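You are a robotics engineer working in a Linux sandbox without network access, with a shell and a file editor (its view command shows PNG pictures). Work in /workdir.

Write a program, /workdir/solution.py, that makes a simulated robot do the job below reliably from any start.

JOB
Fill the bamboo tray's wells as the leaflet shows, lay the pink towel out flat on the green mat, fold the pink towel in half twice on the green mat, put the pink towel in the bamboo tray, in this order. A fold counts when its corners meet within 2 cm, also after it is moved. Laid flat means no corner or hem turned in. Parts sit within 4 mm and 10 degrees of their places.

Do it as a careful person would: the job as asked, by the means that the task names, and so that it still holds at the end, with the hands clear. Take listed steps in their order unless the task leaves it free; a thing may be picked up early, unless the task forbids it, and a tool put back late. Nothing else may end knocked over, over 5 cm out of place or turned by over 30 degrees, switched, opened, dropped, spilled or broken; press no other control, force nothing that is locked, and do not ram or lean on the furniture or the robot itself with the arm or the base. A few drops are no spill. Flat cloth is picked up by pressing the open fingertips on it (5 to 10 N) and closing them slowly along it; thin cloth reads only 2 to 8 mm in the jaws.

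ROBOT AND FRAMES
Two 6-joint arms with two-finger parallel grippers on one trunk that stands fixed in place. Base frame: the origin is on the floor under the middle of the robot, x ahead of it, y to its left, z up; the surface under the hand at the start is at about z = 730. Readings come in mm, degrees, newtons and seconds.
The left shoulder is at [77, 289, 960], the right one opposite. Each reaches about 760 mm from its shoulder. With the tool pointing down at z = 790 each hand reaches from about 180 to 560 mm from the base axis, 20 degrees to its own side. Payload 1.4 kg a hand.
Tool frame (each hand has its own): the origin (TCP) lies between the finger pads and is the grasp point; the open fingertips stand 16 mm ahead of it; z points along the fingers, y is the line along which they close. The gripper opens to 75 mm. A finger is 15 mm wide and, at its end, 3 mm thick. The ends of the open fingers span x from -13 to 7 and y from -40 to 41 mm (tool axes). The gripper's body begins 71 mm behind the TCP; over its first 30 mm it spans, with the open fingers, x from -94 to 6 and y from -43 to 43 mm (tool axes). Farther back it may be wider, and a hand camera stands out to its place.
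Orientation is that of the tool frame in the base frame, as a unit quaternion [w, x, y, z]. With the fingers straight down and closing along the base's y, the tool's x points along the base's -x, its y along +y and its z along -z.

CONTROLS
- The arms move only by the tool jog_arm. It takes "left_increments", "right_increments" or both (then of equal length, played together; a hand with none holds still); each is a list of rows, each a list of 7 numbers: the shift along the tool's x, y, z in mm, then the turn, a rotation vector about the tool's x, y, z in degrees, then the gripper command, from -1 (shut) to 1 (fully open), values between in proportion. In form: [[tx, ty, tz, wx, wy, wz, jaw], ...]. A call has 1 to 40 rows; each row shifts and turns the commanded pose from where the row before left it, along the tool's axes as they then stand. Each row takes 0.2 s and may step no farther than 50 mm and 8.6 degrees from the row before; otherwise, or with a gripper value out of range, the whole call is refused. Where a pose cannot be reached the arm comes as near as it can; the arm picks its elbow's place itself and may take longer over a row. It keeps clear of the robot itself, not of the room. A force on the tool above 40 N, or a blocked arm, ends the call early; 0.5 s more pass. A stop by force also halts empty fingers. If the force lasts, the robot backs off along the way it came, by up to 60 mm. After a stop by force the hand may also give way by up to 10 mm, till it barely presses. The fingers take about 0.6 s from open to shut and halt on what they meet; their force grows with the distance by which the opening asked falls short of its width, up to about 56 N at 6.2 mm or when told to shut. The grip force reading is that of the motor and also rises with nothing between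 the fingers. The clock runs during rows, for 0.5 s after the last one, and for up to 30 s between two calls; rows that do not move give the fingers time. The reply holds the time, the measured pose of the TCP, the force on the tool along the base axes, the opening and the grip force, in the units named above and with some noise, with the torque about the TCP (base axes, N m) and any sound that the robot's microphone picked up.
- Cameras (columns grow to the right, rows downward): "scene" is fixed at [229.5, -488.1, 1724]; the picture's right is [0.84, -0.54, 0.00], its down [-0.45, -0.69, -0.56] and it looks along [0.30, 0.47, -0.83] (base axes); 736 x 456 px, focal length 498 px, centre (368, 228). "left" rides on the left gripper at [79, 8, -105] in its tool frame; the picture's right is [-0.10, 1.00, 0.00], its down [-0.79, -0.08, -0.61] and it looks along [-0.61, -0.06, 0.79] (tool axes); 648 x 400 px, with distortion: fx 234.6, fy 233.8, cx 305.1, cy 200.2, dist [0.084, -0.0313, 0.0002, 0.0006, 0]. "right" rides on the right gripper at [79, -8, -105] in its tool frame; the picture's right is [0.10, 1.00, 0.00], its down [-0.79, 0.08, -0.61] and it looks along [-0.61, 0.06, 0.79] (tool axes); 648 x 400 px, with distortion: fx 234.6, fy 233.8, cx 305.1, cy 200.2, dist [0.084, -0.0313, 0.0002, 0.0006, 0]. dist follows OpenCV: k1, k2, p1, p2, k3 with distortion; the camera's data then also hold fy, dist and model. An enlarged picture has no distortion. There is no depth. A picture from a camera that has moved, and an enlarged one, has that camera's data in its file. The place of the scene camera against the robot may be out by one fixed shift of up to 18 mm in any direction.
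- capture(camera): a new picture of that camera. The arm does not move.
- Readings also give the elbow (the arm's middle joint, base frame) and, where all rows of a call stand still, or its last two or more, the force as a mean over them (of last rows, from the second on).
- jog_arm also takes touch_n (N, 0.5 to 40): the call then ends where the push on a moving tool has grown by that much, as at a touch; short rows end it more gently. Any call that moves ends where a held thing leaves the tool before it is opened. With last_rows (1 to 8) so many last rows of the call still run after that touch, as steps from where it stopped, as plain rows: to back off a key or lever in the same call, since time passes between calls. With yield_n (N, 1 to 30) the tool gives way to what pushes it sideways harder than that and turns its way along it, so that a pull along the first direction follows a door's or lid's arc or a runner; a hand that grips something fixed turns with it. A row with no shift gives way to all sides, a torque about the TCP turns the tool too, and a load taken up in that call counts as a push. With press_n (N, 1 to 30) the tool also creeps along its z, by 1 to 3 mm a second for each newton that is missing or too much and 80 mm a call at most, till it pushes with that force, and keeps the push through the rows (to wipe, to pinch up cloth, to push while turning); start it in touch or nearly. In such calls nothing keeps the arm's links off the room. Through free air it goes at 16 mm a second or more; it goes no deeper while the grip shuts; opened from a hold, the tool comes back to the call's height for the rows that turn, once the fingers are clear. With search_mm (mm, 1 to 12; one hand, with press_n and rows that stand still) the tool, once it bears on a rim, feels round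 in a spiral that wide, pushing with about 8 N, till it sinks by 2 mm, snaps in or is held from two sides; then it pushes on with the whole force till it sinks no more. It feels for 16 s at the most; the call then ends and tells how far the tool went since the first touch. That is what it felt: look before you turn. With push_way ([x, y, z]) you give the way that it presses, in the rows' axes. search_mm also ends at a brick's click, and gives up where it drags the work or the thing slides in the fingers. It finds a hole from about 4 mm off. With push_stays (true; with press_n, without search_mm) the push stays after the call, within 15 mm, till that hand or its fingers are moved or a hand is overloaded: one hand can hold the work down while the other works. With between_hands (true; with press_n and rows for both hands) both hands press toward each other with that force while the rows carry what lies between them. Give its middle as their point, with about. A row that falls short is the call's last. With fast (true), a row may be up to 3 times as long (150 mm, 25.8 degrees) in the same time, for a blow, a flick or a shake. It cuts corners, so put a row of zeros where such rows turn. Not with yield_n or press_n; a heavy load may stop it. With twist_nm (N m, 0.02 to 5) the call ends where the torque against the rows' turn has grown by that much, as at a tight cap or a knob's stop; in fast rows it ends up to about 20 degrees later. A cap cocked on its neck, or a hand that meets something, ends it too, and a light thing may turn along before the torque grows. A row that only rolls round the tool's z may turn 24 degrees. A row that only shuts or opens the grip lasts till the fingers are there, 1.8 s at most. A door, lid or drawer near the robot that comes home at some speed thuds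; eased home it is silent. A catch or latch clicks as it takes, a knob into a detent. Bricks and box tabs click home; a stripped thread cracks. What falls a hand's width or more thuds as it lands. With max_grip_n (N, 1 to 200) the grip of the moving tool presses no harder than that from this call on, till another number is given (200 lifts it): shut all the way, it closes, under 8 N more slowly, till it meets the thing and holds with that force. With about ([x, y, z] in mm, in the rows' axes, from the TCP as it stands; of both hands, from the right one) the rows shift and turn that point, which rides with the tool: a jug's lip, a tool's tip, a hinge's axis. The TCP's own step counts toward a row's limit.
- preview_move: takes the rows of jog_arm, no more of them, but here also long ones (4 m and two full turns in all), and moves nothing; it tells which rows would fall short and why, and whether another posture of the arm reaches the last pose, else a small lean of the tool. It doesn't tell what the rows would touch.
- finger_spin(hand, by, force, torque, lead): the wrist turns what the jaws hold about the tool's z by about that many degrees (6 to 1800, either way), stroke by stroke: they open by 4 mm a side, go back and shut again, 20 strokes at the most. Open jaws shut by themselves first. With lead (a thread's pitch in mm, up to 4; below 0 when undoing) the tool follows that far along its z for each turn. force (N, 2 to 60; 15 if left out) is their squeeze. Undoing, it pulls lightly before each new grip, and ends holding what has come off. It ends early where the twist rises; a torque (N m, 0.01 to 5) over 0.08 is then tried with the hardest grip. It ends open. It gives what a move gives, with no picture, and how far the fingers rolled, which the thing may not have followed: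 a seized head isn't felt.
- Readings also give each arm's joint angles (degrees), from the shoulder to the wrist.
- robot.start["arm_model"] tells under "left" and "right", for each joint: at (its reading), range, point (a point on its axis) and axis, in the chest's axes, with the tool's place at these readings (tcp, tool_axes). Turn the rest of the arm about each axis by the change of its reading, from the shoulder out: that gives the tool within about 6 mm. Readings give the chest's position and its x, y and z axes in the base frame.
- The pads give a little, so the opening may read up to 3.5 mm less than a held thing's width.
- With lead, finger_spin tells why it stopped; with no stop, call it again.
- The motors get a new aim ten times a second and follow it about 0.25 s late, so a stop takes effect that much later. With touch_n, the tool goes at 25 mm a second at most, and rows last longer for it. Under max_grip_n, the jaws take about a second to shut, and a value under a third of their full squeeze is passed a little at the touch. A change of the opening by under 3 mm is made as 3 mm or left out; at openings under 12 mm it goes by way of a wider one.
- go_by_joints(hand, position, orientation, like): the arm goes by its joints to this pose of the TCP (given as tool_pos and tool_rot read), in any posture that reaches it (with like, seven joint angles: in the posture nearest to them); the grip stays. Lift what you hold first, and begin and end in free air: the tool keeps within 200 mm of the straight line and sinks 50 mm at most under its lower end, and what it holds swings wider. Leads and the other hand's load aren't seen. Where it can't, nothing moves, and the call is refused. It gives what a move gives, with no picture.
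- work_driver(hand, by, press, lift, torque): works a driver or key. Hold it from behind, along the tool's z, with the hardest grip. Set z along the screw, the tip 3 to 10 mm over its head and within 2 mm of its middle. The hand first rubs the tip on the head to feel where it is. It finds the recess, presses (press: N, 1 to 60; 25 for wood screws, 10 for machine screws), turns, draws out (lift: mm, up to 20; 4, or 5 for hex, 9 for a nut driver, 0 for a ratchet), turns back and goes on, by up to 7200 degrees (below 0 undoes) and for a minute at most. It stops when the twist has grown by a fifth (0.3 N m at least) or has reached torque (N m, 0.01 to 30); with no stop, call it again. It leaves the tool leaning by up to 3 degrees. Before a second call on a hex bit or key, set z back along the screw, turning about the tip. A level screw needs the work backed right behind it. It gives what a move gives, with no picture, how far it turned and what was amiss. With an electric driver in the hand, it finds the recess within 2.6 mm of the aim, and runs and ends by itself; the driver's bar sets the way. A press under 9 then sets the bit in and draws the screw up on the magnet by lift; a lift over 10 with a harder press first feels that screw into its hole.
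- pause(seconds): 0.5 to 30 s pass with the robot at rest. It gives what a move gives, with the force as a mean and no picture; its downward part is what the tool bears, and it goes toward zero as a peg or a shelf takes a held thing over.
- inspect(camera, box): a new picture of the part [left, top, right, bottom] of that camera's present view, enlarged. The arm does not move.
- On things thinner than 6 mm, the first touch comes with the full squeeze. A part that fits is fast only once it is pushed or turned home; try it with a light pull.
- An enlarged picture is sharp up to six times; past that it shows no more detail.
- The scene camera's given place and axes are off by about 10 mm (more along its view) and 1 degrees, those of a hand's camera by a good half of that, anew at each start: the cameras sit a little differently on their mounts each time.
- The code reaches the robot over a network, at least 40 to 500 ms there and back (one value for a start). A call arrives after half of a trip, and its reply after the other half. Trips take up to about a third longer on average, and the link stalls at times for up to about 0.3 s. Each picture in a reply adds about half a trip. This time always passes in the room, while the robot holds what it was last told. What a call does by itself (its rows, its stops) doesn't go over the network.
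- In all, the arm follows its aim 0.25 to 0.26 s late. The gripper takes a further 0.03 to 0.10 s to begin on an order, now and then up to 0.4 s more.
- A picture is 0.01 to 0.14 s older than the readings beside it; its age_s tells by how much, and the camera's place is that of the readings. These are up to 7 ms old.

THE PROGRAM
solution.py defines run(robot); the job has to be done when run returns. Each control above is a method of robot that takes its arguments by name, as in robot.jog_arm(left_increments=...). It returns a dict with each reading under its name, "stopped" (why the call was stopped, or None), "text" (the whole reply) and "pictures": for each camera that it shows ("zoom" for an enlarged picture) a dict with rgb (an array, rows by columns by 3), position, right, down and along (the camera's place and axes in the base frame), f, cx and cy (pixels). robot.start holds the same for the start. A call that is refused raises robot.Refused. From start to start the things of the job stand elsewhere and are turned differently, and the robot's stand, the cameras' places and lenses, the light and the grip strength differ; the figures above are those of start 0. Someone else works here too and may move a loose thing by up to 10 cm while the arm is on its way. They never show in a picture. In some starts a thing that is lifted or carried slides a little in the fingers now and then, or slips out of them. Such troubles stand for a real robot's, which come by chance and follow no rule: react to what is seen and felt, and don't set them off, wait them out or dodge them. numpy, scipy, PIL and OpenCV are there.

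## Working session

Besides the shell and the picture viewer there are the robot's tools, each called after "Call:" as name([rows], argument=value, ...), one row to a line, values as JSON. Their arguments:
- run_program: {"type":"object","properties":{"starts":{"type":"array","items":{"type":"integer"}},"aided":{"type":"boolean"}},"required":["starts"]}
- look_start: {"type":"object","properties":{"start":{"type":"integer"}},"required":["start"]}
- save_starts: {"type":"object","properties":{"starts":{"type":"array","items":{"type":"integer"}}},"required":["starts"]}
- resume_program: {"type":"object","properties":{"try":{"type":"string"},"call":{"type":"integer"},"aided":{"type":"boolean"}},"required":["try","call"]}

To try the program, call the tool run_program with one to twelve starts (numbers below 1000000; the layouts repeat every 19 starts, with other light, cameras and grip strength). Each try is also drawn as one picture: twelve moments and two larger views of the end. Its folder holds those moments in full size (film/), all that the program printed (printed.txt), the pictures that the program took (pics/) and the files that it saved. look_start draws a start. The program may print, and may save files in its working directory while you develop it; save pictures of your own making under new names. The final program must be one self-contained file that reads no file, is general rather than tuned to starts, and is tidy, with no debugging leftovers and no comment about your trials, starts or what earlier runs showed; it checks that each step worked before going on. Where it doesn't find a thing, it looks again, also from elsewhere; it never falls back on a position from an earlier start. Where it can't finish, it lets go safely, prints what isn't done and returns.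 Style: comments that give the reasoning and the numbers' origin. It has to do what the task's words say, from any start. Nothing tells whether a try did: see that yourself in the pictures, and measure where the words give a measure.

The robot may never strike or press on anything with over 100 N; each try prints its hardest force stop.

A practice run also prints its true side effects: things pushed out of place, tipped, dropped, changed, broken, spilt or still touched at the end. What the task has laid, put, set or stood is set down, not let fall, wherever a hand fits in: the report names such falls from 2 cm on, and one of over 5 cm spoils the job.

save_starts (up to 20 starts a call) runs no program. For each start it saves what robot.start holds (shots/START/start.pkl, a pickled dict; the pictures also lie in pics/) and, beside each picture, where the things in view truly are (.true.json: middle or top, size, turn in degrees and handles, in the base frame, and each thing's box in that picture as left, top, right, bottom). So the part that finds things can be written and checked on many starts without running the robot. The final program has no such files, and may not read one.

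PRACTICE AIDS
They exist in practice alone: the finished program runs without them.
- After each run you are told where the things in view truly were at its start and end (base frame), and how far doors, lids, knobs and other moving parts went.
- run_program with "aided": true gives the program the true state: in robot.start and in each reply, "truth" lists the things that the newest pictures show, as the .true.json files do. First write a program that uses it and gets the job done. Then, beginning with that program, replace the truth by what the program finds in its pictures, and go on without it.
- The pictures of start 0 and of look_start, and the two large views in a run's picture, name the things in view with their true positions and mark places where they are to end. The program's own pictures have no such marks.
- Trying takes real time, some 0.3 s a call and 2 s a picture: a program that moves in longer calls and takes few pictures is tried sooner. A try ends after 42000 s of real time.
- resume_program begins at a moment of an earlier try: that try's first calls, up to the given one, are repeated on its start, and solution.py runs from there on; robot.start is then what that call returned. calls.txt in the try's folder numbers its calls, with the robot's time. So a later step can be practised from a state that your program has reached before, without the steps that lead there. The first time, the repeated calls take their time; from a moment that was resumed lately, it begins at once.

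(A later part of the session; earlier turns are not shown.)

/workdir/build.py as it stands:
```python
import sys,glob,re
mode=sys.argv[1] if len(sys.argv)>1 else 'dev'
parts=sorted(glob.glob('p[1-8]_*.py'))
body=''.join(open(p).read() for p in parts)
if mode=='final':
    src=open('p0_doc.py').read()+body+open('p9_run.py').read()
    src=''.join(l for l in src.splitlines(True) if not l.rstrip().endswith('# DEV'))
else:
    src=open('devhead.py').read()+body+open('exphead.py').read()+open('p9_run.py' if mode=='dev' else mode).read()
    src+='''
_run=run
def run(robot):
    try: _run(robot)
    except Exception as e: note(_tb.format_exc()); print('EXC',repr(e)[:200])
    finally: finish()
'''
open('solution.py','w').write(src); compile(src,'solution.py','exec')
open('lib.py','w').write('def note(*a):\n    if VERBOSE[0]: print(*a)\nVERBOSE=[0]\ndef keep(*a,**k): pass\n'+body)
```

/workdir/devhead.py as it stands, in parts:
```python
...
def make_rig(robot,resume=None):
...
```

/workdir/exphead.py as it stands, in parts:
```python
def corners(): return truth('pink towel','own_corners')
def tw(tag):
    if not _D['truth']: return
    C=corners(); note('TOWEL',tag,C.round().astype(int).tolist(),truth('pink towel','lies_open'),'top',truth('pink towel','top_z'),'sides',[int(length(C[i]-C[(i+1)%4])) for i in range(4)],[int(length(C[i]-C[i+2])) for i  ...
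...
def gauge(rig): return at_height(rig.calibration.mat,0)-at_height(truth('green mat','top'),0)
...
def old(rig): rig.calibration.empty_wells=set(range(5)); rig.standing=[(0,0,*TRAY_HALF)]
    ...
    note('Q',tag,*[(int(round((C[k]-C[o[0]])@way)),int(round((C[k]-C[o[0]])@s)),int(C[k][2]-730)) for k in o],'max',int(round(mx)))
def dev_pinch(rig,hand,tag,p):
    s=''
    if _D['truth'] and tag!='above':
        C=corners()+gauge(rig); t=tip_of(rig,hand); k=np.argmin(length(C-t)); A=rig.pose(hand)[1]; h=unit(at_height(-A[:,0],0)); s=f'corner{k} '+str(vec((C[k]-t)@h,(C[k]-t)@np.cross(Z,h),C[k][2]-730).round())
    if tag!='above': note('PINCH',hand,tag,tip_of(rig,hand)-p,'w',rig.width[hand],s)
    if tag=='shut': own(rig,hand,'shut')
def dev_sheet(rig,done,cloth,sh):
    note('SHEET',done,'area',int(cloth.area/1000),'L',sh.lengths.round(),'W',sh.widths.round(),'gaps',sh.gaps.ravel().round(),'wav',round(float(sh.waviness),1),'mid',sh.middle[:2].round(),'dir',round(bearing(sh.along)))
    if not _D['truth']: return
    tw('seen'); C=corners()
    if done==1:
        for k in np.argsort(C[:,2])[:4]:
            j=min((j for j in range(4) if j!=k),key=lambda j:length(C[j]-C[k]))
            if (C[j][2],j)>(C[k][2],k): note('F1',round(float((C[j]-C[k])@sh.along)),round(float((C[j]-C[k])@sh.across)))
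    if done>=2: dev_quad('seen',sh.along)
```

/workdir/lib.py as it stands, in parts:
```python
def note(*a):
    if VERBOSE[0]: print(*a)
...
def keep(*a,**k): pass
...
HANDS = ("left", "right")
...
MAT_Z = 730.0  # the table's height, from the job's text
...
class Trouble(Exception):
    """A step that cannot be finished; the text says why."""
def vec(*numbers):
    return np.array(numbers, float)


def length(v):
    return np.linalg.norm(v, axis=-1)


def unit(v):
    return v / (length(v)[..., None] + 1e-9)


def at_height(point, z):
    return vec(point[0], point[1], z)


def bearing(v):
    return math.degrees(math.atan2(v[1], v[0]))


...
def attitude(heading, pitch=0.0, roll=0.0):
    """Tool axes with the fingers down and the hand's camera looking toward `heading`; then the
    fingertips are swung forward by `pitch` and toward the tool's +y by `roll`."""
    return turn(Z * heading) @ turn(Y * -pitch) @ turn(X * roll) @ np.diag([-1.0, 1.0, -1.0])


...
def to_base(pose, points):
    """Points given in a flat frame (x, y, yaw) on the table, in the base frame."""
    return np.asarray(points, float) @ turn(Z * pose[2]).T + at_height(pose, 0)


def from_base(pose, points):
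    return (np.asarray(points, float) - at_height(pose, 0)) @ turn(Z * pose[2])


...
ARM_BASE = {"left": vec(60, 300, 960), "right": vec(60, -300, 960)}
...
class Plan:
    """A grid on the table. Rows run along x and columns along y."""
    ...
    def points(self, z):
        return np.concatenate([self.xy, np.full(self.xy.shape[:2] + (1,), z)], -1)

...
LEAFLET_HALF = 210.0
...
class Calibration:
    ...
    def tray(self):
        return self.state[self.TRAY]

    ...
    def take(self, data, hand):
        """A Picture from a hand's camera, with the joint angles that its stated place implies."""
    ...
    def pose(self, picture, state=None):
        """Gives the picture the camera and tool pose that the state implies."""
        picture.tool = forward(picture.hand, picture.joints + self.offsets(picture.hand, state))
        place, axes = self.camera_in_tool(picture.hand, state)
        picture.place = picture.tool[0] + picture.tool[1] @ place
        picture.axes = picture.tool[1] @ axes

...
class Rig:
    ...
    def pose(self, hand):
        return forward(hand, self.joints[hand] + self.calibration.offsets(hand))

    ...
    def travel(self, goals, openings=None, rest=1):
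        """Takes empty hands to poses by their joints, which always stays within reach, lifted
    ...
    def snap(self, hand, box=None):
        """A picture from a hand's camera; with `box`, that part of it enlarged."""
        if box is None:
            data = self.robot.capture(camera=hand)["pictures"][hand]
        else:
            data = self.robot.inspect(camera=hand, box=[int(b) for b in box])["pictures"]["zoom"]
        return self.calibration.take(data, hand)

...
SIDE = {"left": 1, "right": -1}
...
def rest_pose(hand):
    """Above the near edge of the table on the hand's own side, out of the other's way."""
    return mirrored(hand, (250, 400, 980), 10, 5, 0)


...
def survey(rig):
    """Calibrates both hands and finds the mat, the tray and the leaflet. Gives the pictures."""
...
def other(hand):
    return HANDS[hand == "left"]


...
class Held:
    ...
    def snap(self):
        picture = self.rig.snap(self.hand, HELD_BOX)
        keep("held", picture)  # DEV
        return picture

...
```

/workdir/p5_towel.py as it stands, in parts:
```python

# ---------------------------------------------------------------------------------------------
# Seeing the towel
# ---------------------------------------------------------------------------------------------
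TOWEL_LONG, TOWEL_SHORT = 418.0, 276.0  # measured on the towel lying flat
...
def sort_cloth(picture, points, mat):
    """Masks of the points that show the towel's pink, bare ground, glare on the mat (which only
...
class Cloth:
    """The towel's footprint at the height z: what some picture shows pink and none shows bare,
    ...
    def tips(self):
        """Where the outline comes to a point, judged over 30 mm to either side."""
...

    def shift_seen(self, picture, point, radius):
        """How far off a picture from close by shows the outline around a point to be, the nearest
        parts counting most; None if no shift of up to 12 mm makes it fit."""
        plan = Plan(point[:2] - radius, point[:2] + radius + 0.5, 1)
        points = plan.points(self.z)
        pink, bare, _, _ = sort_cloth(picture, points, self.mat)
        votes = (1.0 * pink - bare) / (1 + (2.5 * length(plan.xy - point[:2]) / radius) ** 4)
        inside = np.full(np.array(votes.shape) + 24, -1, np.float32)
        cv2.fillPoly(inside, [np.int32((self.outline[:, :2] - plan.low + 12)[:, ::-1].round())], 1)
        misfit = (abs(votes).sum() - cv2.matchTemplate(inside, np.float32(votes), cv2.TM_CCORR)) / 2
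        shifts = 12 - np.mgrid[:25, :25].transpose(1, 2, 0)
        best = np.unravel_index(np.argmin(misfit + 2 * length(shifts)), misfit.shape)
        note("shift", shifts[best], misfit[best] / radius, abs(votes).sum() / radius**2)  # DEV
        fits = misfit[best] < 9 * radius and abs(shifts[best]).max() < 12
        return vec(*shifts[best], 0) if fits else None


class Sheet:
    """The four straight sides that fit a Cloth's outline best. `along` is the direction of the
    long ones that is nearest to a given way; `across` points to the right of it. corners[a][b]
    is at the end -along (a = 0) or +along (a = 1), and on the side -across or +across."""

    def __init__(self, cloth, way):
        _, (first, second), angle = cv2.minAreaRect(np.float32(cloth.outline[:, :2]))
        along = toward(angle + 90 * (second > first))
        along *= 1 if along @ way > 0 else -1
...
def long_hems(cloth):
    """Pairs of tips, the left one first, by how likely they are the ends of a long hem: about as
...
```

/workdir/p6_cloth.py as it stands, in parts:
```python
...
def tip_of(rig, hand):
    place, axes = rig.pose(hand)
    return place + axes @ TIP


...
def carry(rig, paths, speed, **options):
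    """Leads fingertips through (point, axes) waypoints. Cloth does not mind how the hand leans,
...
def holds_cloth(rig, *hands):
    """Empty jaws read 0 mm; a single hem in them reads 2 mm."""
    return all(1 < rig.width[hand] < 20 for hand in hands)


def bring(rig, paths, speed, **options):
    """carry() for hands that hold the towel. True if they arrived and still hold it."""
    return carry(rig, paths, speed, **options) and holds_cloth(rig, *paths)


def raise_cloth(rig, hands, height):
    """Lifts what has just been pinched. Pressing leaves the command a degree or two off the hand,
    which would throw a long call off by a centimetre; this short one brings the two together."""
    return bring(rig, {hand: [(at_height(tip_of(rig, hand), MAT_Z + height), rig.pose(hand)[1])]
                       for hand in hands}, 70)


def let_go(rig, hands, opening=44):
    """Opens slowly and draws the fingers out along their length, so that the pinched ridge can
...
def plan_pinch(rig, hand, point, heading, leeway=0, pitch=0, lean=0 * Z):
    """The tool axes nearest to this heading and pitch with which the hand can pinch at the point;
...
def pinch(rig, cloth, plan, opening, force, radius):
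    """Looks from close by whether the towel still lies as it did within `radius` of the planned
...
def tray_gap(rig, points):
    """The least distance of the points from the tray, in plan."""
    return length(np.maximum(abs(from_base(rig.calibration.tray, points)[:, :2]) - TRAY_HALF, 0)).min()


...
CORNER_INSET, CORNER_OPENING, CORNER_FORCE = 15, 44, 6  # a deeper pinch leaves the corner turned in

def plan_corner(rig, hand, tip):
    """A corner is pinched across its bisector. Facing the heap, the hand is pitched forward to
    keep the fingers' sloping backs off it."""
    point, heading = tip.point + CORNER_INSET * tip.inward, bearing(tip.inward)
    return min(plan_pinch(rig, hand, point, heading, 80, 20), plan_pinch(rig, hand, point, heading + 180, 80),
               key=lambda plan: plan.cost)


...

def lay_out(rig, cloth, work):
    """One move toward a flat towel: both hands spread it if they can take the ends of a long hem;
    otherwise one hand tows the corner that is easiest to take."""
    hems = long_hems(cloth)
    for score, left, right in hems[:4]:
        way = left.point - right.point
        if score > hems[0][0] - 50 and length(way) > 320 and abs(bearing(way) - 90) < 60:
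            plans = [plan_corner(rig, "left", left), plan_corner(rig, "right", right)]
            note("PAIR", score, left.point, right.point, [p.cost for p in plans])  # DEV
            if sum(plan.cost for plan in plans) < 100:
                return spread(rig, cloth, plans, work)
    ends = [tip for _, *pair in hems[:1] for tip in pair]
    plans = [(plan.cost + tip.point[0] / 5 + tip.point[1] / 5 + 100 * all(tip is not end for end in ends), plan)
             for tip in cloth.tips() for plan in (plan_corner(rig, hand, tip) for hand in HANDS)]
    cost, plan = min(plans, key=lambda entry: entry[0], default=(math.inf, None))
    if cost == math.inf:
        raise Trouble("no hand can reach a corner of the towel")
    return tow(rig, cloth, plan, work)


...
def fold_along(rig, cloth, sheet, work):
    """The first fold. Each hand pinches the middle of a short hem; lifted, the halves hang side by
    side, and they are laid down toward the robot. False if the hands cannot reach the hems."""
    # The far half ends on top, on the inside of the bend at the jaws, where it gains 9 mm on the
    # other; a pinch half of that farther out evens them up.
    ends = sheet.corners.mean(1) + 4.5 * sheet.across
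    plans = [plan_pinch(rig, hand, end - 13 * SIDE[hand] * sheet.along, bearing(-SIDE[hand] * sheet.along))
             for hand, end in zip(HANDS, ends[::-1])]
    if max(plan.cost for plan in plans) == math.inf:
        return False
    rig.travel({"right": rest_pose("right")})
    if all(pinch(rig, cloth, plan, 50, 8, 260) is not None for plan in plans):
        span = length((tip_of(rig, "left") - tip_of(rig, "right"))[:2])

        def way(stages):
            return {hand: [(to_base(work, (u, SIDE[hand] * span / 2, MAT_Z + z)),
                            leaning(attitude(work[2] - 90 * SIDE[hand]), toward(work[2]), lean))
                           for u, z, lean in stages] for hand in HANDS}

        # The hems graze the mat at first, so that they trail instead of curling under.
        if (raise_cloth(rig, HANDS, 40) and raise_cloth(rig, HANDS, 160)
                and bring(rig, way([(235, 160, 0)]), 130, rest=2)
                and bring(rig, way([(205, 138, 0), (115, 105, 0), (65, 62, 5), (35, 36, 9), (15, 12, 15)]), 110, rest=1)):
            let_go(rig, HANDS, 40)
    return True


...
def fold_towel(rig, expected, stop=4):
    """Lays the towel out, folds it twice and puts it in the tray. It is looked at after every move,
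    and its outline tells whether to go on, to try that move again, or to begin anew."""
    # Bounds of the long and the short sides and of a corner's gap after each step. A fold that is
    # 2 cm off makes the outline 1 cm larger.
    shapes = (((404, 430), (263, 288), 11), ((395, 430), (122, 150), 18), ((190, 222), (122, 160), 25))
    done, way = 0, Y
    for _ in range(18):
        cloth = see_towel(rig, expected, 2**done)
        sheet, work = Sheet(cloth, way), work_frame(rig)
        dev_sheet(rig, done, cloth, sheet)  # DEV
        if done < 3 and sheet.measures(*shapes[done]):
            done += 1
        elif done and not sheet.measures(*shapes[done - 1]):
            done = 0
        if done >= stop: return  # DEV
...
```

```bash
cd /workdir && python - <<'EOF'
import re
s=open('p5_towel.py').read()
a=s.index('    def shift_seen'); b=s.index('class Sheet')
s=s[:a]+'''    def shift_seen(self, picture, point, radius):
        """How far off a picture from close by shows the outline around a point to be, the nearest
        parts counting most; None if no shift of up to 25 mm makes it fit."""
        plan, most = Plan(point[:2] - radius, point[:2] + radius + 0.5, 1), 25
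        pink, bare, _, _ = sort_cloth(picture, plan.points(self.z), self.mat)
        votes = (1.0 * pink - bare) / (1 + (2.5 * length(plan.xy - point[:2]) / radius) ** 4)
        inside = np.full(np.array(votes.shape) + 2 * most, -1, np.float32)
        cv2.fillPoly(inside, [np.int32((self.outline[:, :2] - plan.low + most)[:, ::-1].round())], 1)
        misfit = (abs(votes).sum() - cv2.matchTemplate(inside, np.float32(votes), cv2.TM_CCORR)) / 2
        shifts = most - np.indices(misfit.shape).transpose(1, 2, 0)
        best = np.unravel_index(np.argmin(misfit + 4 * length(shifts)), misfit.shape)
        note("shift", shifts[best], misfit[best] / radius, abs(votes).sum() / radius**2)  # DEV
        fits = misfit[best] < 14 * radius and abs(shifts[best]).max() < most
        return vec(*shifts[best], 0) if fits else None


'''+s[b:]
open('p5_towel.py','w').write(s)

s=open('p6_cloth.py').read()
a=s.index('def plan_corner'); b=s.index('# ---------------------------------------------------------------------------------------------\n# Folding it')
s=s[:a]+'''def plan_corner(rig, hand, tip, outward):
    """A corner is pinched across its bisector, with the hand facing `outward` or the heap; in the
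    latter case it is pitched forward, to keep the fingers' sloping backs off the heap."""
    return plan_pinch(rig, hand, tip.point + CORNER_INSET * tip.inward,
                      bearing(tip.inward) + 180 * outward, 80, 0 if outward else 20)


def tow(rig, cloth, plan, work):
    """Draws one corner along the mat's near edge toward the tray. That pulls the heap out and
    straightens the hem from this corner to the next."""
    hand = plan.hand
    rig.travel({other(hand): rest_pose(other(hand))})
    goals = to_base(work, [(35, v, MAT_Z) for v in range(-100, -330, -10)])
    goal = goals[0]
    for point in goals:
        if tray_gap(rig, [point]) < 35 or length(point - ARM_BASE[hand] * (1, 1, 0) - MAT_Z * Z) > 500:
            break
        goal = point
        if length(point - plan.point) > 340:
            break
    axes = attitude(work[2] + (90 if hand == "right" else 35), 15)
    note("TOW", hand, plan.point, goal, bearing(-plan.axes[:, 0]))  # DEV
    if (pinch(rig, cloth, plan, CORNER_OPENING, CORNER_FORCE, 60) is not None and raise_cloth(rig, [hand], 40)
            and bring(rig, {hand: [((plan.point + goal) / 2 + 60 * Z, axes), (goal + 45 * Z + 25 * Y, axes),
                                   (goal + 12 * Z, axes)]}, 130, rest=1)):
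        let_go(rig, [hand], 36)


def spread(rig, cloth, plans, work, outward):
    """Lifts the towel by the ends of a long hem, draws that hem taut, and lays the towel down with
    the same face up, dragging it a little so that it comes to lie smooth. The hem that is held
    ends as the far one if the hands face `outward`."""
    def way(span, stages):
        return {hand: [(to_base(work, (TOWEL_SHORT + 20 - u if outward else u, SIDE[hand] * span / 2, MAT_Z + z)),
                        attitude(work[2] + 40 * SIDE[hand] * (1 if outward else -1), 15))
                       for u, z in stages] for hand in HANDS}

    def span():
        return length(tip_of(rig, "left") - tip_of(rig, "right"))

    # The hanging hem is to touch down 50 mm beyond its place, if the leaflet leaves room for that.
    far = TOWEL_SHORT + 50
    if rig.leaflet is not None and not outward:
        foot = from_base(work, to_base(rig.leaflet, [(0, v, 0) for v in np.linspace(-1, 1, 15) * LEAFLET_HALF]))
        far = max(TOWEL_SHORT, min([far] + [u - 25 for u, v, _ in foot if abs(v) < TOWEL_LONG / 2 + 30]))
    rig.travel({"right": rest_pose("right")})
    if (all(pinch(rig, cloth, plan, CORNER_OPENING, CORNER_FORCE, 60) is not None for plan in plans)
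            and raise_cloth(rig, HANDS, 50)
            and bring(rig, way(min(span(), 370), [(170, TOWEL_SHORT + 15)]), 150, rest=1)):
        # A joint's friction turning round passes for a touch, but only once.
        for _ in range(3):
            if span() < TOWEL_LONG - 35:
                carry(rig, way(TOWEL_LONG - 22, [(170, TOWEL_SHORT + 15)]), 25, touch_n=5)
                note("SPAN", span(), far, outward, rig.width)  # DEV
        tw("taut")  # DEV
        taut = span() - 4
        if (holds_cloth(rig, *HANDS) and bring(rig, way(taut, [(far, TOWEL_SHORT + 10)]), 130, rest=2)
                and bring(rig, way(taut, [(far - 50, 245), (110, 110), (45, 40), (12, 13)]), 130, rest=1)):
            tw("laid")  # DEV
            let_go(rig, HANDS, 36)


def lay_out(rig, cloth, work, tried):
    """One move toward a flat towel: both hands spread it if they can take the ends of a long hem;
    otherwise one hand tows the corner that is easiest to take. `tried` holds the places pinched
    so far; a corner that still lies at one of them is avoided."""
    def staleness(*tips):
        return 25 * sum(length(tip.point - point) < 30 for tip in tips for point in tried)

    hems, options = long_hems(cloth), []
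    for score, left, right in hems[:4]:
        way = left.point - right.point
        if score > hems[0][0] - 60 and length(way) > 320 and abs(bearing(way) - 90) < 65:
            outward = np.cross(way, cloth.outline.mean(0) - right.point)[2] > 0
            plans = [plan_corner(rig, "left", left, outward), plan_corner(rig, "right", right, outward)]
            note("PAIR", score, left.point, right.point, outward, [p.cost for p in plans])  # DEV
            cost = sum(plan.cost for plan in plans)
            if cost < 100:
                options.append((cost / 2 - score + staleness(left, right), plans, outward))
    if options:
        _, plans, outward = min(options, key=lambda option: option[0])
        tried += [plan.point for plan in plans]
        return spread(rig, cloth, plans, work, outward)
    ends = [tip for _, *pair in hems[:1] for tip in pair]
    options = [(plan.cost + tip.point[0] / 5 + tip.point[1] / 5 + 100 * all(tip is not end for end in ends)
                + staleness(tip) + 25 * (hand == "left"), plan)
               for tip in cloth.tips() for hand in HANDS
               for plan in (plan_corner(rig, hand, tip, outward) for outward in (False, True))]
    cost, plan = min(options, key=lambda option: option[0], default=(math.inf, None))
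    if cost == math.inf:
        raise Trouble("no hand can reach a corner of the towel")
    tried.append(plan.point)
    return tow(rig, cloth, plan, work)


'''+s[b:]
s=s.replace("    done, way = 0, Y\n","    done, way, tried = 0, Y, []\n").replace("lay_out(rig, cloth, work)\n","lay_out(rig, cloth, work, tried)\n")
s=s.replace('''and raise_cloth(rig, HANDS, 160)
                and bring(rig, way([(235, 160, 0)]), 130, rest=2)
''','''and raise_cloth(rig, HANDS, 160)
                and bring(rig, way([(235, 160, 0)]), 130, rest=2)
                and dev_hang(rig)  # DEV
''')
s=s.replace("for _ in range(18):","for _ in range(9):")
open('p6_cloth.py','w').write(s)

s=open('exphead.py').read()
a=s.index('def dev_pinch'); b=s.index('def dev_sheet')
s=s[:a]+'''def dev_pinch(rig,hand,tag,p):
    s=''
    if tag!='pressed': keep(tag,rig.snap(hand),tip=tip_of(rig,hand),width=rig.width[hand])
    if _D['truth'] and tag!='above':
        C=corners()+gauge(rig); t=tip_of(rig,hand); A=rig.pose(hand)[1]; h=unit(at_height(-A[:,0],0))
        for k in np.argsort(length(C-t))[:2]:
            if length(C[k]-t)<170: s+=f' c{k}'+str(vec((C[k]-t)@h,(C[k]-t)@np.cross(Z,h),C[k][2]-730).round())
    if tag!='above': note('PINCH',hand,tag,tip_of(rig,hand)-p,'w',rig.width[hand],s)
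def dev_hang(rig):
    for hand in HANDS:
        keep('hang',rig.snap(hand),tip=tip_of(rig,hand),width=rig.width[hand])
    if not _D['truth']: return True
    for hand in HANDS:
        C=corners()+gauge(rig); t=tip_of(rig,hand)
        note('HANG',hand,*[f'c{k}'+str((C[k]-t).round())+f' {length(C[k]-t):.0f}' for k in np.argsort(length(C-t))[:2]])
    return True
'''+s[b:]
open('exphead.py','w').write(s)
EOF
cat > exp.py <<'EOF'
def run(robot):
    rig=make_rig(robot); pics=survey(rig); old(rig)
    fold_towel(rig,Cloth(pics,rig.calibration.mat,735).outline[::15],3)
EOF
python build.py exp.py && echo ok
```

```text
ok
```

Call:
run_program(starts=[9,0,18,6], aided=true)

```text
start 9: the program ran to its end; ended at 312 s after 169 calls; force stops 0; side effects: none; picture: runs/071_start9/film.png
truly, at the start (base frame, mm): base coat bottle middle [435.0, -355.0, 772.0], turned -90.0 degrees; colour coat bottle middle [370.0, -305.0, 772.0], turned -90.0 degrees; gloss coat bottle middle [305.0, -255.0, 772.0], turned -90.0 degrees; nail oil bottle middle [440.0, -255.0, 772.0], turned -90.0 degrees; sanding block middle [300.0, -353.0, 772.0], turned -90.0 degrees; pink towel middle [430.0, 200.0, 755.0], its own corners [[479.0, 296.0, 733.0], [383.0, 202.0, 733.0], [327.0, 128.0, 733.0], [563.0, 257.0, 733.0]], 27% lying open; green mat top [510.0, 15.0, 730.0], turned 90.0 degrees; bamboo tray top [373.0, -305.0, 735.0], turned -90.0 degrees; swatch stick middle [474.0, -518.0, 748.0], turned 89.0 degrees; swatch stick middle [508.0, -518.0, 748.0], turned 90.0 degrees; bamboo tray middle [400.0, -305.0, 743.0], turned -90.0 degrees; swatch stick middle [541.0, -518.0, 748.0], turned 91.0 degrees; stick rest middle [560.0, -520.0, 737.0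], turned -90.0 degrees; swatch stick middle [579.0, -518.0, 748.0], turned 89.0 degrees; swatch stick middle [613.0, -518.0, 748.0], turned 90.0 degrees; fan stand middle [525.0, -735.0, 762.0], turned -90.0 degrees
truly, at the end (base frame, mm): base coat bottle middle [435.0, -355.0, 772.0], turned -90.0 degrees; colour coat bottle middle [370.0, -305.0, 772.0], turned -90.0 degrees; gloss coat bottle middle [305.0, -254.0, 772.0], turned -94.0 degrees; nail oil bottle middle [440.0, -255.0, 772.0], turned -90.0 degrees; sanding block middle [300.0, -353.0, 772.0], turned -90.0 degrees; pink towel middle [350.0, 248.0, 743.0], its own corners [[404.0, 354.0, 734.0], [403.0, 285.0, 779.0], [407.0, 360.0, 743.0], [412.0, 350.0, 737.0]], 26% lying open; green mat top [510.0, 15.0, 730.0], turned 90.0 degrees; bamboo tray top [374.0, -305.0, 735.0], turned -90.0 degrees; bamboo tray middle [400.0, -305.0, 743.0], turned -90.0 degrees; swatch stick middle [474.0, -518.0, 748.0], turned 89.0 degrees; swatch stick middle [508.0, -518.0, 748.0], turned 90.0 degrees; swatch stick middle [541.0, -518.0, 748.0], turned 91.0 degrees; stick rest middle [560.0, -520.0, 737.0], turned -90.0 degrees; swatch stick middle [579.0, -518.0, 748.0], turned 89.0 degrees; swatch stick middle [613.0, -518.0, 748.0], turned 90.0 degrees

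start 0: the program ran to its end; ended at 621 s after 262 calls; force stops 0; side effects: none; picture: runs/071_start0/film.png
truly, at the start (base frame, mm): base coat bottle middle [485.0, -305.0, 772.0], turned -90.0 degrees; colour coat bottle middle [420.0, -255.0, 772.0], turned -90.0 degrees; gloss coat bottle middle [355.0, -205.0, 772.0], turned -90.0 degrees; nail oil bottle middle [490.0, -205.0, 772.0], turned -90.0 degrees; sanding block middle [350.0, -303.0, 772.0], turned -90.0 degrees; pink towel middle [453.0, 241.0, 753.0], its own corners [[498.0, 336.0, 733.0], [398.0, 247.0, 733.0], [350.0, 171.0, 733.0], [616.0, 284.0, 733.0]], 30% lying open; green mat top [560.0, 65.0, 730.0], turned 90.0 degrees; bamboo tray top [424.0, -255.0, 735.0], turned -90.0 degrees; swatch stick middle [524.0, -468.0, 748.0], turned 89.0 degrees; swatch stick middle [558.0, -468.0, 748.0], turned 90.0 degrees; bamboo tray middle [450.0, -255.0, 743.0], turned -90.0 degrees; swatch stick middle [592.0, -468.0, 748.0], turned 91.0 degrees
truly, at the end (base frame, mm): base coat bottle middle [485.0, -305.0, 772.0], turned -90.0 degrees; colour coat bottle middle [420.0, -255.0, 772.0], turned -90.0 degrees; gloss coat bottle middle [355.0, -205.0, 772.0], turned -90.0 degrees; nail oil bottle middle [490.0, -205.0, 772.0], turned -90.0 degrees; sanding block middle [350.0, -303.0, 772.0], turned -90.0 degrees; pink towel middle [425.0, 146.0, 733.0], its own corners [[556.0, 356.0, 733.0], [557.0, -63.0, 733.0], [285.0, -59.0, 737.0], [284.0, 352.0, 739.0]], 99% lying open; green mat top [560.0, 65.0, 730.0], turned 90.0 degrees; bamboo tray top [424.0, -255.0, 735.0], turned -90.0 degrees; bamboo tray middle [450.0, -255.0, 743.0], turned -90.0 degrees
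EXC Trouble('the towel does not come to lie as it should')

start 18: the program ran to its end; ended at 127 s after 73 calls; force stops 1, the hardest at 48 N; side effects: none; picture: runs/071_start18/film.png
truly, at the start (base frame, mm): base coat bottle middle [385.0, -205.0, 772.0], turned -90.0 degrees; colour coat bottle middle [320.0, -155.0, 772.0], turned -90.0 degrees; gloss coat bottle middle [255.0, -105.0, 772.0], turned -90.0 degrees; nail oil bottle middle [390.0, -105.0, 772.0], turned -90.0 degrees; sanding block middle [250.0, -203.0, 772.0], turned -90.0 degrees; pink towel middle [319.0, 370.0, 753.0], its own corners [[370.0, 462.0, 733.0], [262.0, 378.0, 732.0], [214.0, 286.0, 733.0], [482.0, 399.0, 733.0]], 31% lying open; green mat top [460.0, 165.0, 730.0], turned 90.0 degrees; bamboo tray top [324.0, -155.0, 735.0], turned -90.0 degrees; bamboo tray middle [350.0, -155.0, 743.0], turned -90.0 degrees; swatch stick middle [424.0, -368.0, 748.0], turned 89.0 degrees; leaflet middle [703.0, 114.0, 863.0], turned -105.0 degrees; swatch stick middle [458.0, -368.0, 748.0], turned 90.0 degrees; swatch stick middle [492.0, -368.0, 748.0], turned 91.0 degrees
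truly, at the end (base frame, mm): base coat bottle middle [385.0, -205.0, 772.0], turned -90.0 degrees; colour coat bottle middle [320.0, -155.0, 772.0], turned -90.0 degrees; gloss coat bottle middle [255.0, -105.0, 772.0], turned -90.0 degrees; nail oil bottle middle [390.0, -105.0, 772.0], turned -90.0 degrees; sanding block middle [250.0, -203.0, 772.0], turned -90.0 degrees; pink towel middle [319.0, 370.0, 753.0], its own corners [[370.0, 462.0, 733.0], [262.0, 378.0, 732.0], [214.0, 286.0, 733.0], [482.0, 399.0, 733.0]], 31% lying open; green mat top [460.0, 165.0, 730.0], turned 90.0 degrees; bamboo tray top [324.0, -155.0, 735.0], turned -90.0 degrees; swatch stick middle [424.0, -368.0, 748.0], turned 89.0 degrees; swatch stick middle [458.0, -368.0, 748.0], turned 90.0 degrees; swatch stick middle [492.0, -368.0, 748.0], turned 91.0 degrees; stick rest middle [510.0, -370.0, 737.0], turned -90.0 degrees; swatch stick middle [529.0, -368.0, 748.0], turned 89.0 degrees; bamboo tray middle [350.0, -155.0, 743.0], turned -90.0 degrees; fan stand middle [475.0, -585.0, 762.0], turned -90.0 degrees; swatch stick middle [563.0, -368.0, 748.0], turned 90.0 degrees
EXC Trouble('an arm was stopped on its way: stopped in row 15 (left hand): the force on the tool passed its limit at 48 N (the readings are from after the stop); the commanded pose is now the measured one

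start 6: the program ran to its end; ended at 634 s after 294 calls; force stops 0; side effects: none; picture: runs/071_start6/film.png
truly, at the start (base frame, mm): base coat bottle middle [535.0, -405.0, 772.0], turned -90.0 degrees; colour coat bottle middle [470.0, -355.0, 772.0], turned -90.0 degrees; gloss coat bottle middle [405.0, -305.0, 772.0], turned -90.0 degrees; nail oil bottle middle [540.0, -305.0, 772.0], turned -90.0 degrees; sanding block middle [400.0, -403.0, 772.0], turned -90.0 degrees; pink towel middle [584.0, 148.0, 753.0], its own corners [[656.0, 228.0, 733.0], [540.0, 166.0, 733.0], [472.0, 119.0, 733.0], [735.0, 155.0, 733.0]], 28% lying open; green mat top [610.0, -35.0, 730.0], turned 90.0 degrees; bamboo tray top [473.0, -355.0, 735.0], turned -90.0 degrees; bamboo tray middle [500.0, -355.0, 743.0], turned -90.0 degrees; swatch stick middle [574.0, -568.0, 748.0], turned 89.0 degrees; swatch stick middle [608.0, -568.0, 748.0], turned 90.0 degrees
truly, at the end (base frame, mm): base coat bottle middle [535.0, -405.0, 772.0], turned -90.0 degrees; colour coat bottle middle [470.0, -355.0, 772.0], turned -90.0 degrees; gloss coat bottle middle [405.0, -305.0, 772.0], turned -90.0 degrees; nail oil bottle middle [540.0, -305.0, 772.0], turned -90.0 degrees; sanding block middle [400.0, -403.0, 772.0], turned -90.0 degrees; pink towel middle [547.0, 119.0, 738.0], its own corners [[668.0, 335.0, 733.0], [629.0, -62.0, 734.0], [359.0, -53.0, 735.0], [631.0, 157.0, 733.0]], 58% lying open; green mat top [610.0, -35.0, 730.0], turned 90.0 degrees; bamboo tray top [473.0, -355.0, 735.0], turned -90.0 degrees; leaflet middle [844.0, -46.0, 863.0], turned -74.0 degrees; bamboo tray middle [500.0, -355.0, 743.0], turned -90.0 degrees
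EXC Trouble('the towel does not come to lie as it should')
```

```bash
cd /workdir && ./last 4 'SHEET|F1| Q |HANG|PAIR|TOW |SPAN|Error|Trouble|real' 120; python cv.py 071_start9,071_start0,071_start18,071_start6 6 .47 2,3,4,5,6,7
```

```text
== 071_start0
#24 36s SHEET 0 area 35 L [181. 234.] W [200. 182.] gaps [23. 33. 23. 13.] wav 39.0 mid [478. 229.] dir 170
#25 40s TOW right [368.6 176.  730. ] [ 321.6 -115.3  730. ] 22.0
#43 81s SHEET 0 area 61 L [246. 387.] W [209. 248.] gaps [ 8. 17.  7.  7.] wav 25.7 mid [398.  75.] dir 48
#43 81s PAIR 3.8 [584.5 108.6 735. ] [ 317.2 -134.5  735. ] True [20.0, 5.0]
#43 81s PAIR 0.0 [408.3 269.6 735. ] [ 317.2 -134.5  735. ] False [0.0, 15.0]
#43 81s PAIR -23.0 [452.1 255.  735. ] [ 317.2 -134.5  735. ] False [18.0, 15.0]
#65 132s SPAN 396.8 326.0 False {'left': 4.2, 'right': 6.2}
#74 163s SHEET 0 area 54 L [401. 227.] W [197. 184.] gaps [ 3. 16.  3. 12.] wav 47.6 mid [413. 122.] dir 92
#74 163s PAIR 48.5 [296.4 357.4 735. ] [533.4  31.2 735. ] True [0.0, 35.0]
#74 163s PAIR 9.8 [503.6 223.1 735. ] [288.5 -72.7 735. ] True [0.0, 41.0]
#74 163s PAIR -5.3 [296.4 357.4 735. ] [288.5 -72.7 735. ] False [0.0, 0.0]
#100 220s SHEET 0 area 57 L [437. 206.] W [216. 190.] gaps [ 0.  3.  3. 18.] wav 54.5 mid [411. 116.] dir 93
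#100 220s PAIR 16.4 [499.7 226.5 735. ] [ 329.9 -103.3  735. ] True [0.0, 23.0]
#100 220s PAIR -16.9 [299.  353.3 735. ] [537.8  30.4 735. ] True [0.0, 35.0]
#100 220s PAIR -31.2 [299.  353.3 735. ] [497.8  -9.2 735. ] True [0.0, 11.0]
#117 252s SHEET 0 area 58 L [448. 198.] W [215. 202.] gaps [ 1.  4.  2. 13.] wav 55.7 mid [413. 118.] dir 93
#117 252s PAIR 11.7 [497.7 230.3 735. ] [ 327.9 -102.5  735. ] True [0.0, 23.0]
#117 252s PAIR -16.4 [310.1 359.  735. ] [540.1  31.7 735. ] True [0.0, 35.0]
#117 252s PAIR -22.6 [310.1 359.  735. ] [502.  -11.1 735. ] True [0.0, 12.0]
#136 305s SPAN 396.7 326.0 True {'left': 5.5, 'right': 4.9}
#145 333s SHEET 0 area 68 L [479. 366.] W [245. 109.] gaps [48.  2. 15. 45.] wav 48.5 mid [511. 114.] dir 76
#145 333s PAIR -20.5 [564.8 353.4 735. ] [585.3 -82.4 735. ] True [5.0, 47.0]
#145 333s PAIR -47.6 [564.8 353.4 735. ] [599.1 -43.7 735. ] True [5.0, 35.0]
#145 333s PAIR -67.1 [632.7 137.  735. ] [ 392.1 -112.   735. ] True [25.0, 29.0]
#166 377s SPAN 397.0 326.0 True {'left': 3.9, 'right': 1.8}
#175 400s SHEET 0 area 74 L [403. 400.] W [296. 147.] gaps [40.  6. 16. 19.] wav 49.6 mid [475. 128.] dir 74
#175 400s PAIR 50.3 [570.5 356.5 735. ] [582.1 -46.6 735. ] True [10.0, 41.0]
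#197 455s SPAN 384.1 326.0 True {'left': 4.9, 'right': 4.4}
#206 479s SHEET 0 area 110 L [407. 396.] W [280. 265.] gaps [12.  1. 11.  8.] wav 12.7 mid [437. 147.] dir 88
#206 479s PAIR 115.7 [321.5 354.3 735. ] [304.8 -55.  735. ] False [0.0, 0.0]
#226 524s SPAN 376.9 326.0 False {'left': 2.1, 'right': 3.1}
#227 526s SPAN 389.5 326.0 False {'left': 2.1, 'right': 3.1}
#238 553s SHEET 0 area 114 L [402. 418.] W [276. 277.] gaps [2. 5. 2. 5.] wav 5.4 mid [431. 147.] dir 91
#238 553s PAIR 120.0 [558.7 359.  735. ] [566.2 -58.8 735. ] True [5.0, 36.0]
#238 553s PAIR 106.0 [287.6 349.9 735. ] [295.2 -58.3 735. ] False [0.0, 0.0]
#257 602s SPAN 389.5 326.0 False {'left': 1.3, 'right': 4.7}
    raise Trouble("the towel does not come to lie as it should")
<run_path>.Trouble: the towel does not come to lie as it should
#262 620s real time 1414.0
== 071_start18
#32 38s SHEET 0 area 34 L [198. 277.] W [157. 146.] gaps [17. 21. 19. 38.] wav 36.8 mid [369. 351.] dir 9
#33 43s TOW right [254.2 286.2 730. ] [281.4 -36.9 730. ] 63.7
#53 82s SHEET 0 area 32 L [231. 252.] W [160. 117.] gaps [23. 16. 29. 23.] wav 29.0 mid [369. 345.] dir 3
#54 86s TOW right [251.9 286.6 730. ] [281.5 -36.9 730. ] 71.9
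#71 120s SHEET 0 area 32 L [230. 253.] W [160. 117.] gaps [23. 17. 29. 23.] wav 28.9 mid [368. 344.] dir 3
#72 123s TOW left [253.5 364.9 730. ] [285.  18. 730.] 129.6
    raise Trouble("an arm was stopped on its way: " + self.reply["stopped"])
<run_path>.Trouble: an arm was stopped on its way: stopped in row 15 (left hand): the force on the tool passed its limit
#73 127s real time 116.0
== 071_start6
#24 27s SHEET 0 area 33 L [236. 211.] W [126. 179.] gaps [24. 25. 20.  7.] wav 37.9 mid [601. 139.] dir -180
#25 30s TOW left [475.7 105.1 730. ] [371.9 -83.9 730. ] -69.1
#44 70s SHEET 0 area 60 L [226. 433.] W [183. 242.] gaps [15. 14.  6. 21.] wav 43.5 mid [528.  71.] dir 30
#44 70s PAIR -26.5 [566.3 243.9 735. ] [363.  -84.8 735. ] False [0.0, 0.0]
#64 108s SPAN 346.7 326.0 False {'left': 2.4, 'right': 5.2}
#65 110s SPAN 396.2 326.0 False {'left': 2.4, 'right': 5.2}
#74 140s SHEET 0 area 56 L [428. 212.] W [189. 199.] gaps [ 2.  3.  6. 20.] wav 51.8 mid [462. 130.] dir 89
#74 140s PAIR 48.9 [568.8 248.6 735. ] [349.  -87.9 735. ] True [5.0, 24.0]
#74 140s PAIR 39.6 [379.3 378.7 735. ] [572.8  37.  735. ] True [0.0, 40.0]
#97 189s SHEET 0 area 56 L [436. 213.] W [199. 186.] gaps [ 7. 10.  1. 25.] wav 56.4 mid [465. 130.] dir 91
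#97 189s PAIR 57.8 [353.5 376.  735. ] [577.4  31.2 735. ] True [0.0, 41.0]
#97 189s PAIR 47.6 [569.2 248.7 735. ] [ 375.7 -102.   735. ] True [5.0, 18.0]
#118 232s SPAN 378.0 326.0 True {'left': 2.0, 'right': 4.6}
#119 233s SPAN 380.9 326.0 True {'left': 2.0, 'right': 4.6}
#120 235s SPAN 383.0 326.0 True {'left': 2.0, 'right': 4.6}
#131 259s SHEET 0 area 59 L [335. 366.] W [259. 122.] gaps [9. 7. 5. 1.] wav 96.8 mid [525.  92.] dir 83
#131 259s PAIR 47.1 [611.4 346.1 735. ] [639.1 -55.9 735. ] True [30.0, 58.0]
#151 296s SPAN 379.4 326.0 True {'left': 2.8, 'right': 3.2}
#152 298s SPAN 379.2 326.0 True {'left': 2.8, 'right': 3.2}
#153 299s SPAN 379.8 326.0 True {'left': 2.8, 'right': 3.2}
#164 328s SHEET 0 area 61 L [350. 386.] W [261. 121.] gaps [8. 4. 5. 3.] wav 101.6 mid [527. 108.] dir 81
#164 328s PAIR 51.9 [612.2 350.  735. ] [632.  -54.4 735. ] True [30.0, 58.0]
#186 381s SPAN 371.3 326.0 True {'left': 4.0, 'right': 3.4}
#187 383s SPAN 371.1 326.0 True {'left': 4.0, 'right': 3.4}
#188 384s SPAN 369.6 326.0 True {'left': 4.0, 'right': 3.4}
#199 413s SHEET 0 area 62 L [362. 381.] W [270.  95.] gaps [7. 1. 6. 3.] wav 105.0 mid [526. 113.] dir 79
#199 413s PAIR 53.9 [613.5 351.7 735. ] [627.4 -55.  735. ] True [30.0, 58.0]
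#220 459s SPAN 373.1 326.0 True {'left': 4.0, 'right': 3.6}
#221 461s SPAN 372.0 326.0 True {'left': 4.0, 'right': 3.6}
#222 462s SPAN 370.0 326.0 True {'left': 4.0, 'right': 3.6}
#233 486s SHEET 0 area 62 L [344. 376.] W [275. 110.] gaps [8. 1. 7. 2.] wav 104.9 mid [522. 110.] dir 80
#233 486s PAIR 49.3 [619.4 349.7 735. ] [629.1 -52.5 735. ] True [30.0, 58.0]
#254 534s SPAN 374.7 326.0 True {'left': 5.2, 'right': 3.2}
#255 535s SPAN 375.7 326.0 True {'left': 5.2, 'right': 3.2}
#256 537s SPAN 379.8 326.0 True {'left': 5.2, 'right': 3.2}
#267 570s SHEET 0 area 63 L [343. 386.] W [277. 113.] gaps [8. 2. 6. 2.] wav 106.2 mid [521. 113.] dir 79
#267 570s PAIR 56.7 [603.5 354.  735. ] [625.4 -55.1 735. ] True [28.0, 58.0]
#288 619s SPAN 380.0 326.0 True {'left': 2.4, 'right': 4.8}
#289 621s SPAN 383.2 326.0 True {'left': 2.4, 'right': 4.8}
    raise Trouble("the towel does not come to lie as it should")
<run_path>.Trouble: the towel does not come to lie as it should
#294 634s real time 1566.6
== 071_start9
#24 28s SHEET 0 area 30 L [160. 232.] W [155. 189.] gaps [21. 15. 11. 28.] wav 37.1 mid [422. 188.] dir 55
#25 31s TOW right [327.5 125.2 730. ] [ 291.3 -175.2  730. ] 8.8
#43 65s SHEET 0 area 62 L [245. 390.] W [195. 251.] gaps [ 9.  9.  9. 10.] wav 35.5 mid [369.  37.] dir 54
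#43 65s PAIR 27.4 [554.4  96.3 735. ] [ 307.8 -196.9  735. ] True [15.0, 5.0]
#43 65s PAIR 0.0 [350.6 223.9 735. ] [ 307.8 -196.9  735. ] False [0.0, 31.0]
#43 65s PAIR -19.2 [412.  210.6 735. ] [ 307.8 -196.9  735. ] False [12.0, 31.0]
#58 90s SHEET 0 area 66 L [258. 403.] W [203. 251.] gaps [13. 10. 11. 10.] wav 37.5 mid [373.  35.] dir 56
#58 90s PAIR 39.9 [560.6 110.4 735. ] [ 288.3 -186.5  735. ] True [15.0, 35.0]
#58 90s PAIR 0.0 [353.5 224.3 735. ] [ 288.3 -186.5  735. ] False [0.0, 30.0]
#58 90s PAIR -10.2 [418.8 217.2 735. ] [ 288.3 -186.5  735. ] False [12.0, 30.0]
#74 118s SHEET 0 area 67 L [253. 416.] W [209. 247.] gaps [15. 20.  2. 14.] wav 36.8 mid [376.  33.] dir 56
#74 118s PAIR 47.3 [562.7 120.1 735. ] [ 295.3 -186.1  735. ] True [15.0, 29.0]
#74 118s PAIR 0.0 [355.8 224.7 735. ] [ 295.3 -186.1  735. ] False [0.0, 25.0]
#94 154s SPAN 375.1 326.0 True {'left': 2.2, 'right': 3.7}
#95 155s SPAN 378.7 326.0 True {'left': 2.2, 'right': 3.7}
#96 157s SPAN 378.1 326.0 True {'left': 2.2, 'right': 3.7}
#105 178s SHEET 0 area 113 L [414. 402.] W [276. 273.] gaps [11.  4.  9.  3.] wav 9.4 mid [409. 151.] dir 88
#105 178s PAIR 117.6 [290.7 362.4 735. ] [275.6 -50.6 735. ] False [0.0, 0.0]
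#105 178s PAIR 113.7 [557.5 348.3 735. ] [543.3 -58.2 735. ] True [5.0, 26.0]
#121 212s SHEET 0 area 113 L [411. 406.] W [276. 273.] gaps [8. 3. 7. 2.] wav 5.8 mid [409. 153.] dir 88
#143 258s HANG left c3[   5.   12. -122.] 123 c0[  -5.   13. -125.] 126
#143 258s HANG right c1[   4.  -11. -117.] 117 c2[  15.  -16. -121.] 123
#151 280s SHEET 1 area 59 L [423. 411.] W [139. 141.] gaps [ 8.  4. 12.  4.] wav 7.7 mid [329. 138.] dir 90
#151 280s F1 -2 8
#151 280s F1 -2 10
#162 300s Q down (0, 0, 5) (-4, 7, 7) (-72, -5, 34) (-57, 2, 44) max 72
#169 312s SHEET 2 area 31 L [205. 222.] W [152. 137.] gaps [9. 6. 6. 7.] wav 5.1 mid [334. 243.] dir 93
#169 312s Q seen (0, 0, 4) (-4, 8, 7) (6, 3, 13) (-69, -5, 49) max 75
#169 312s real time 654.3
```

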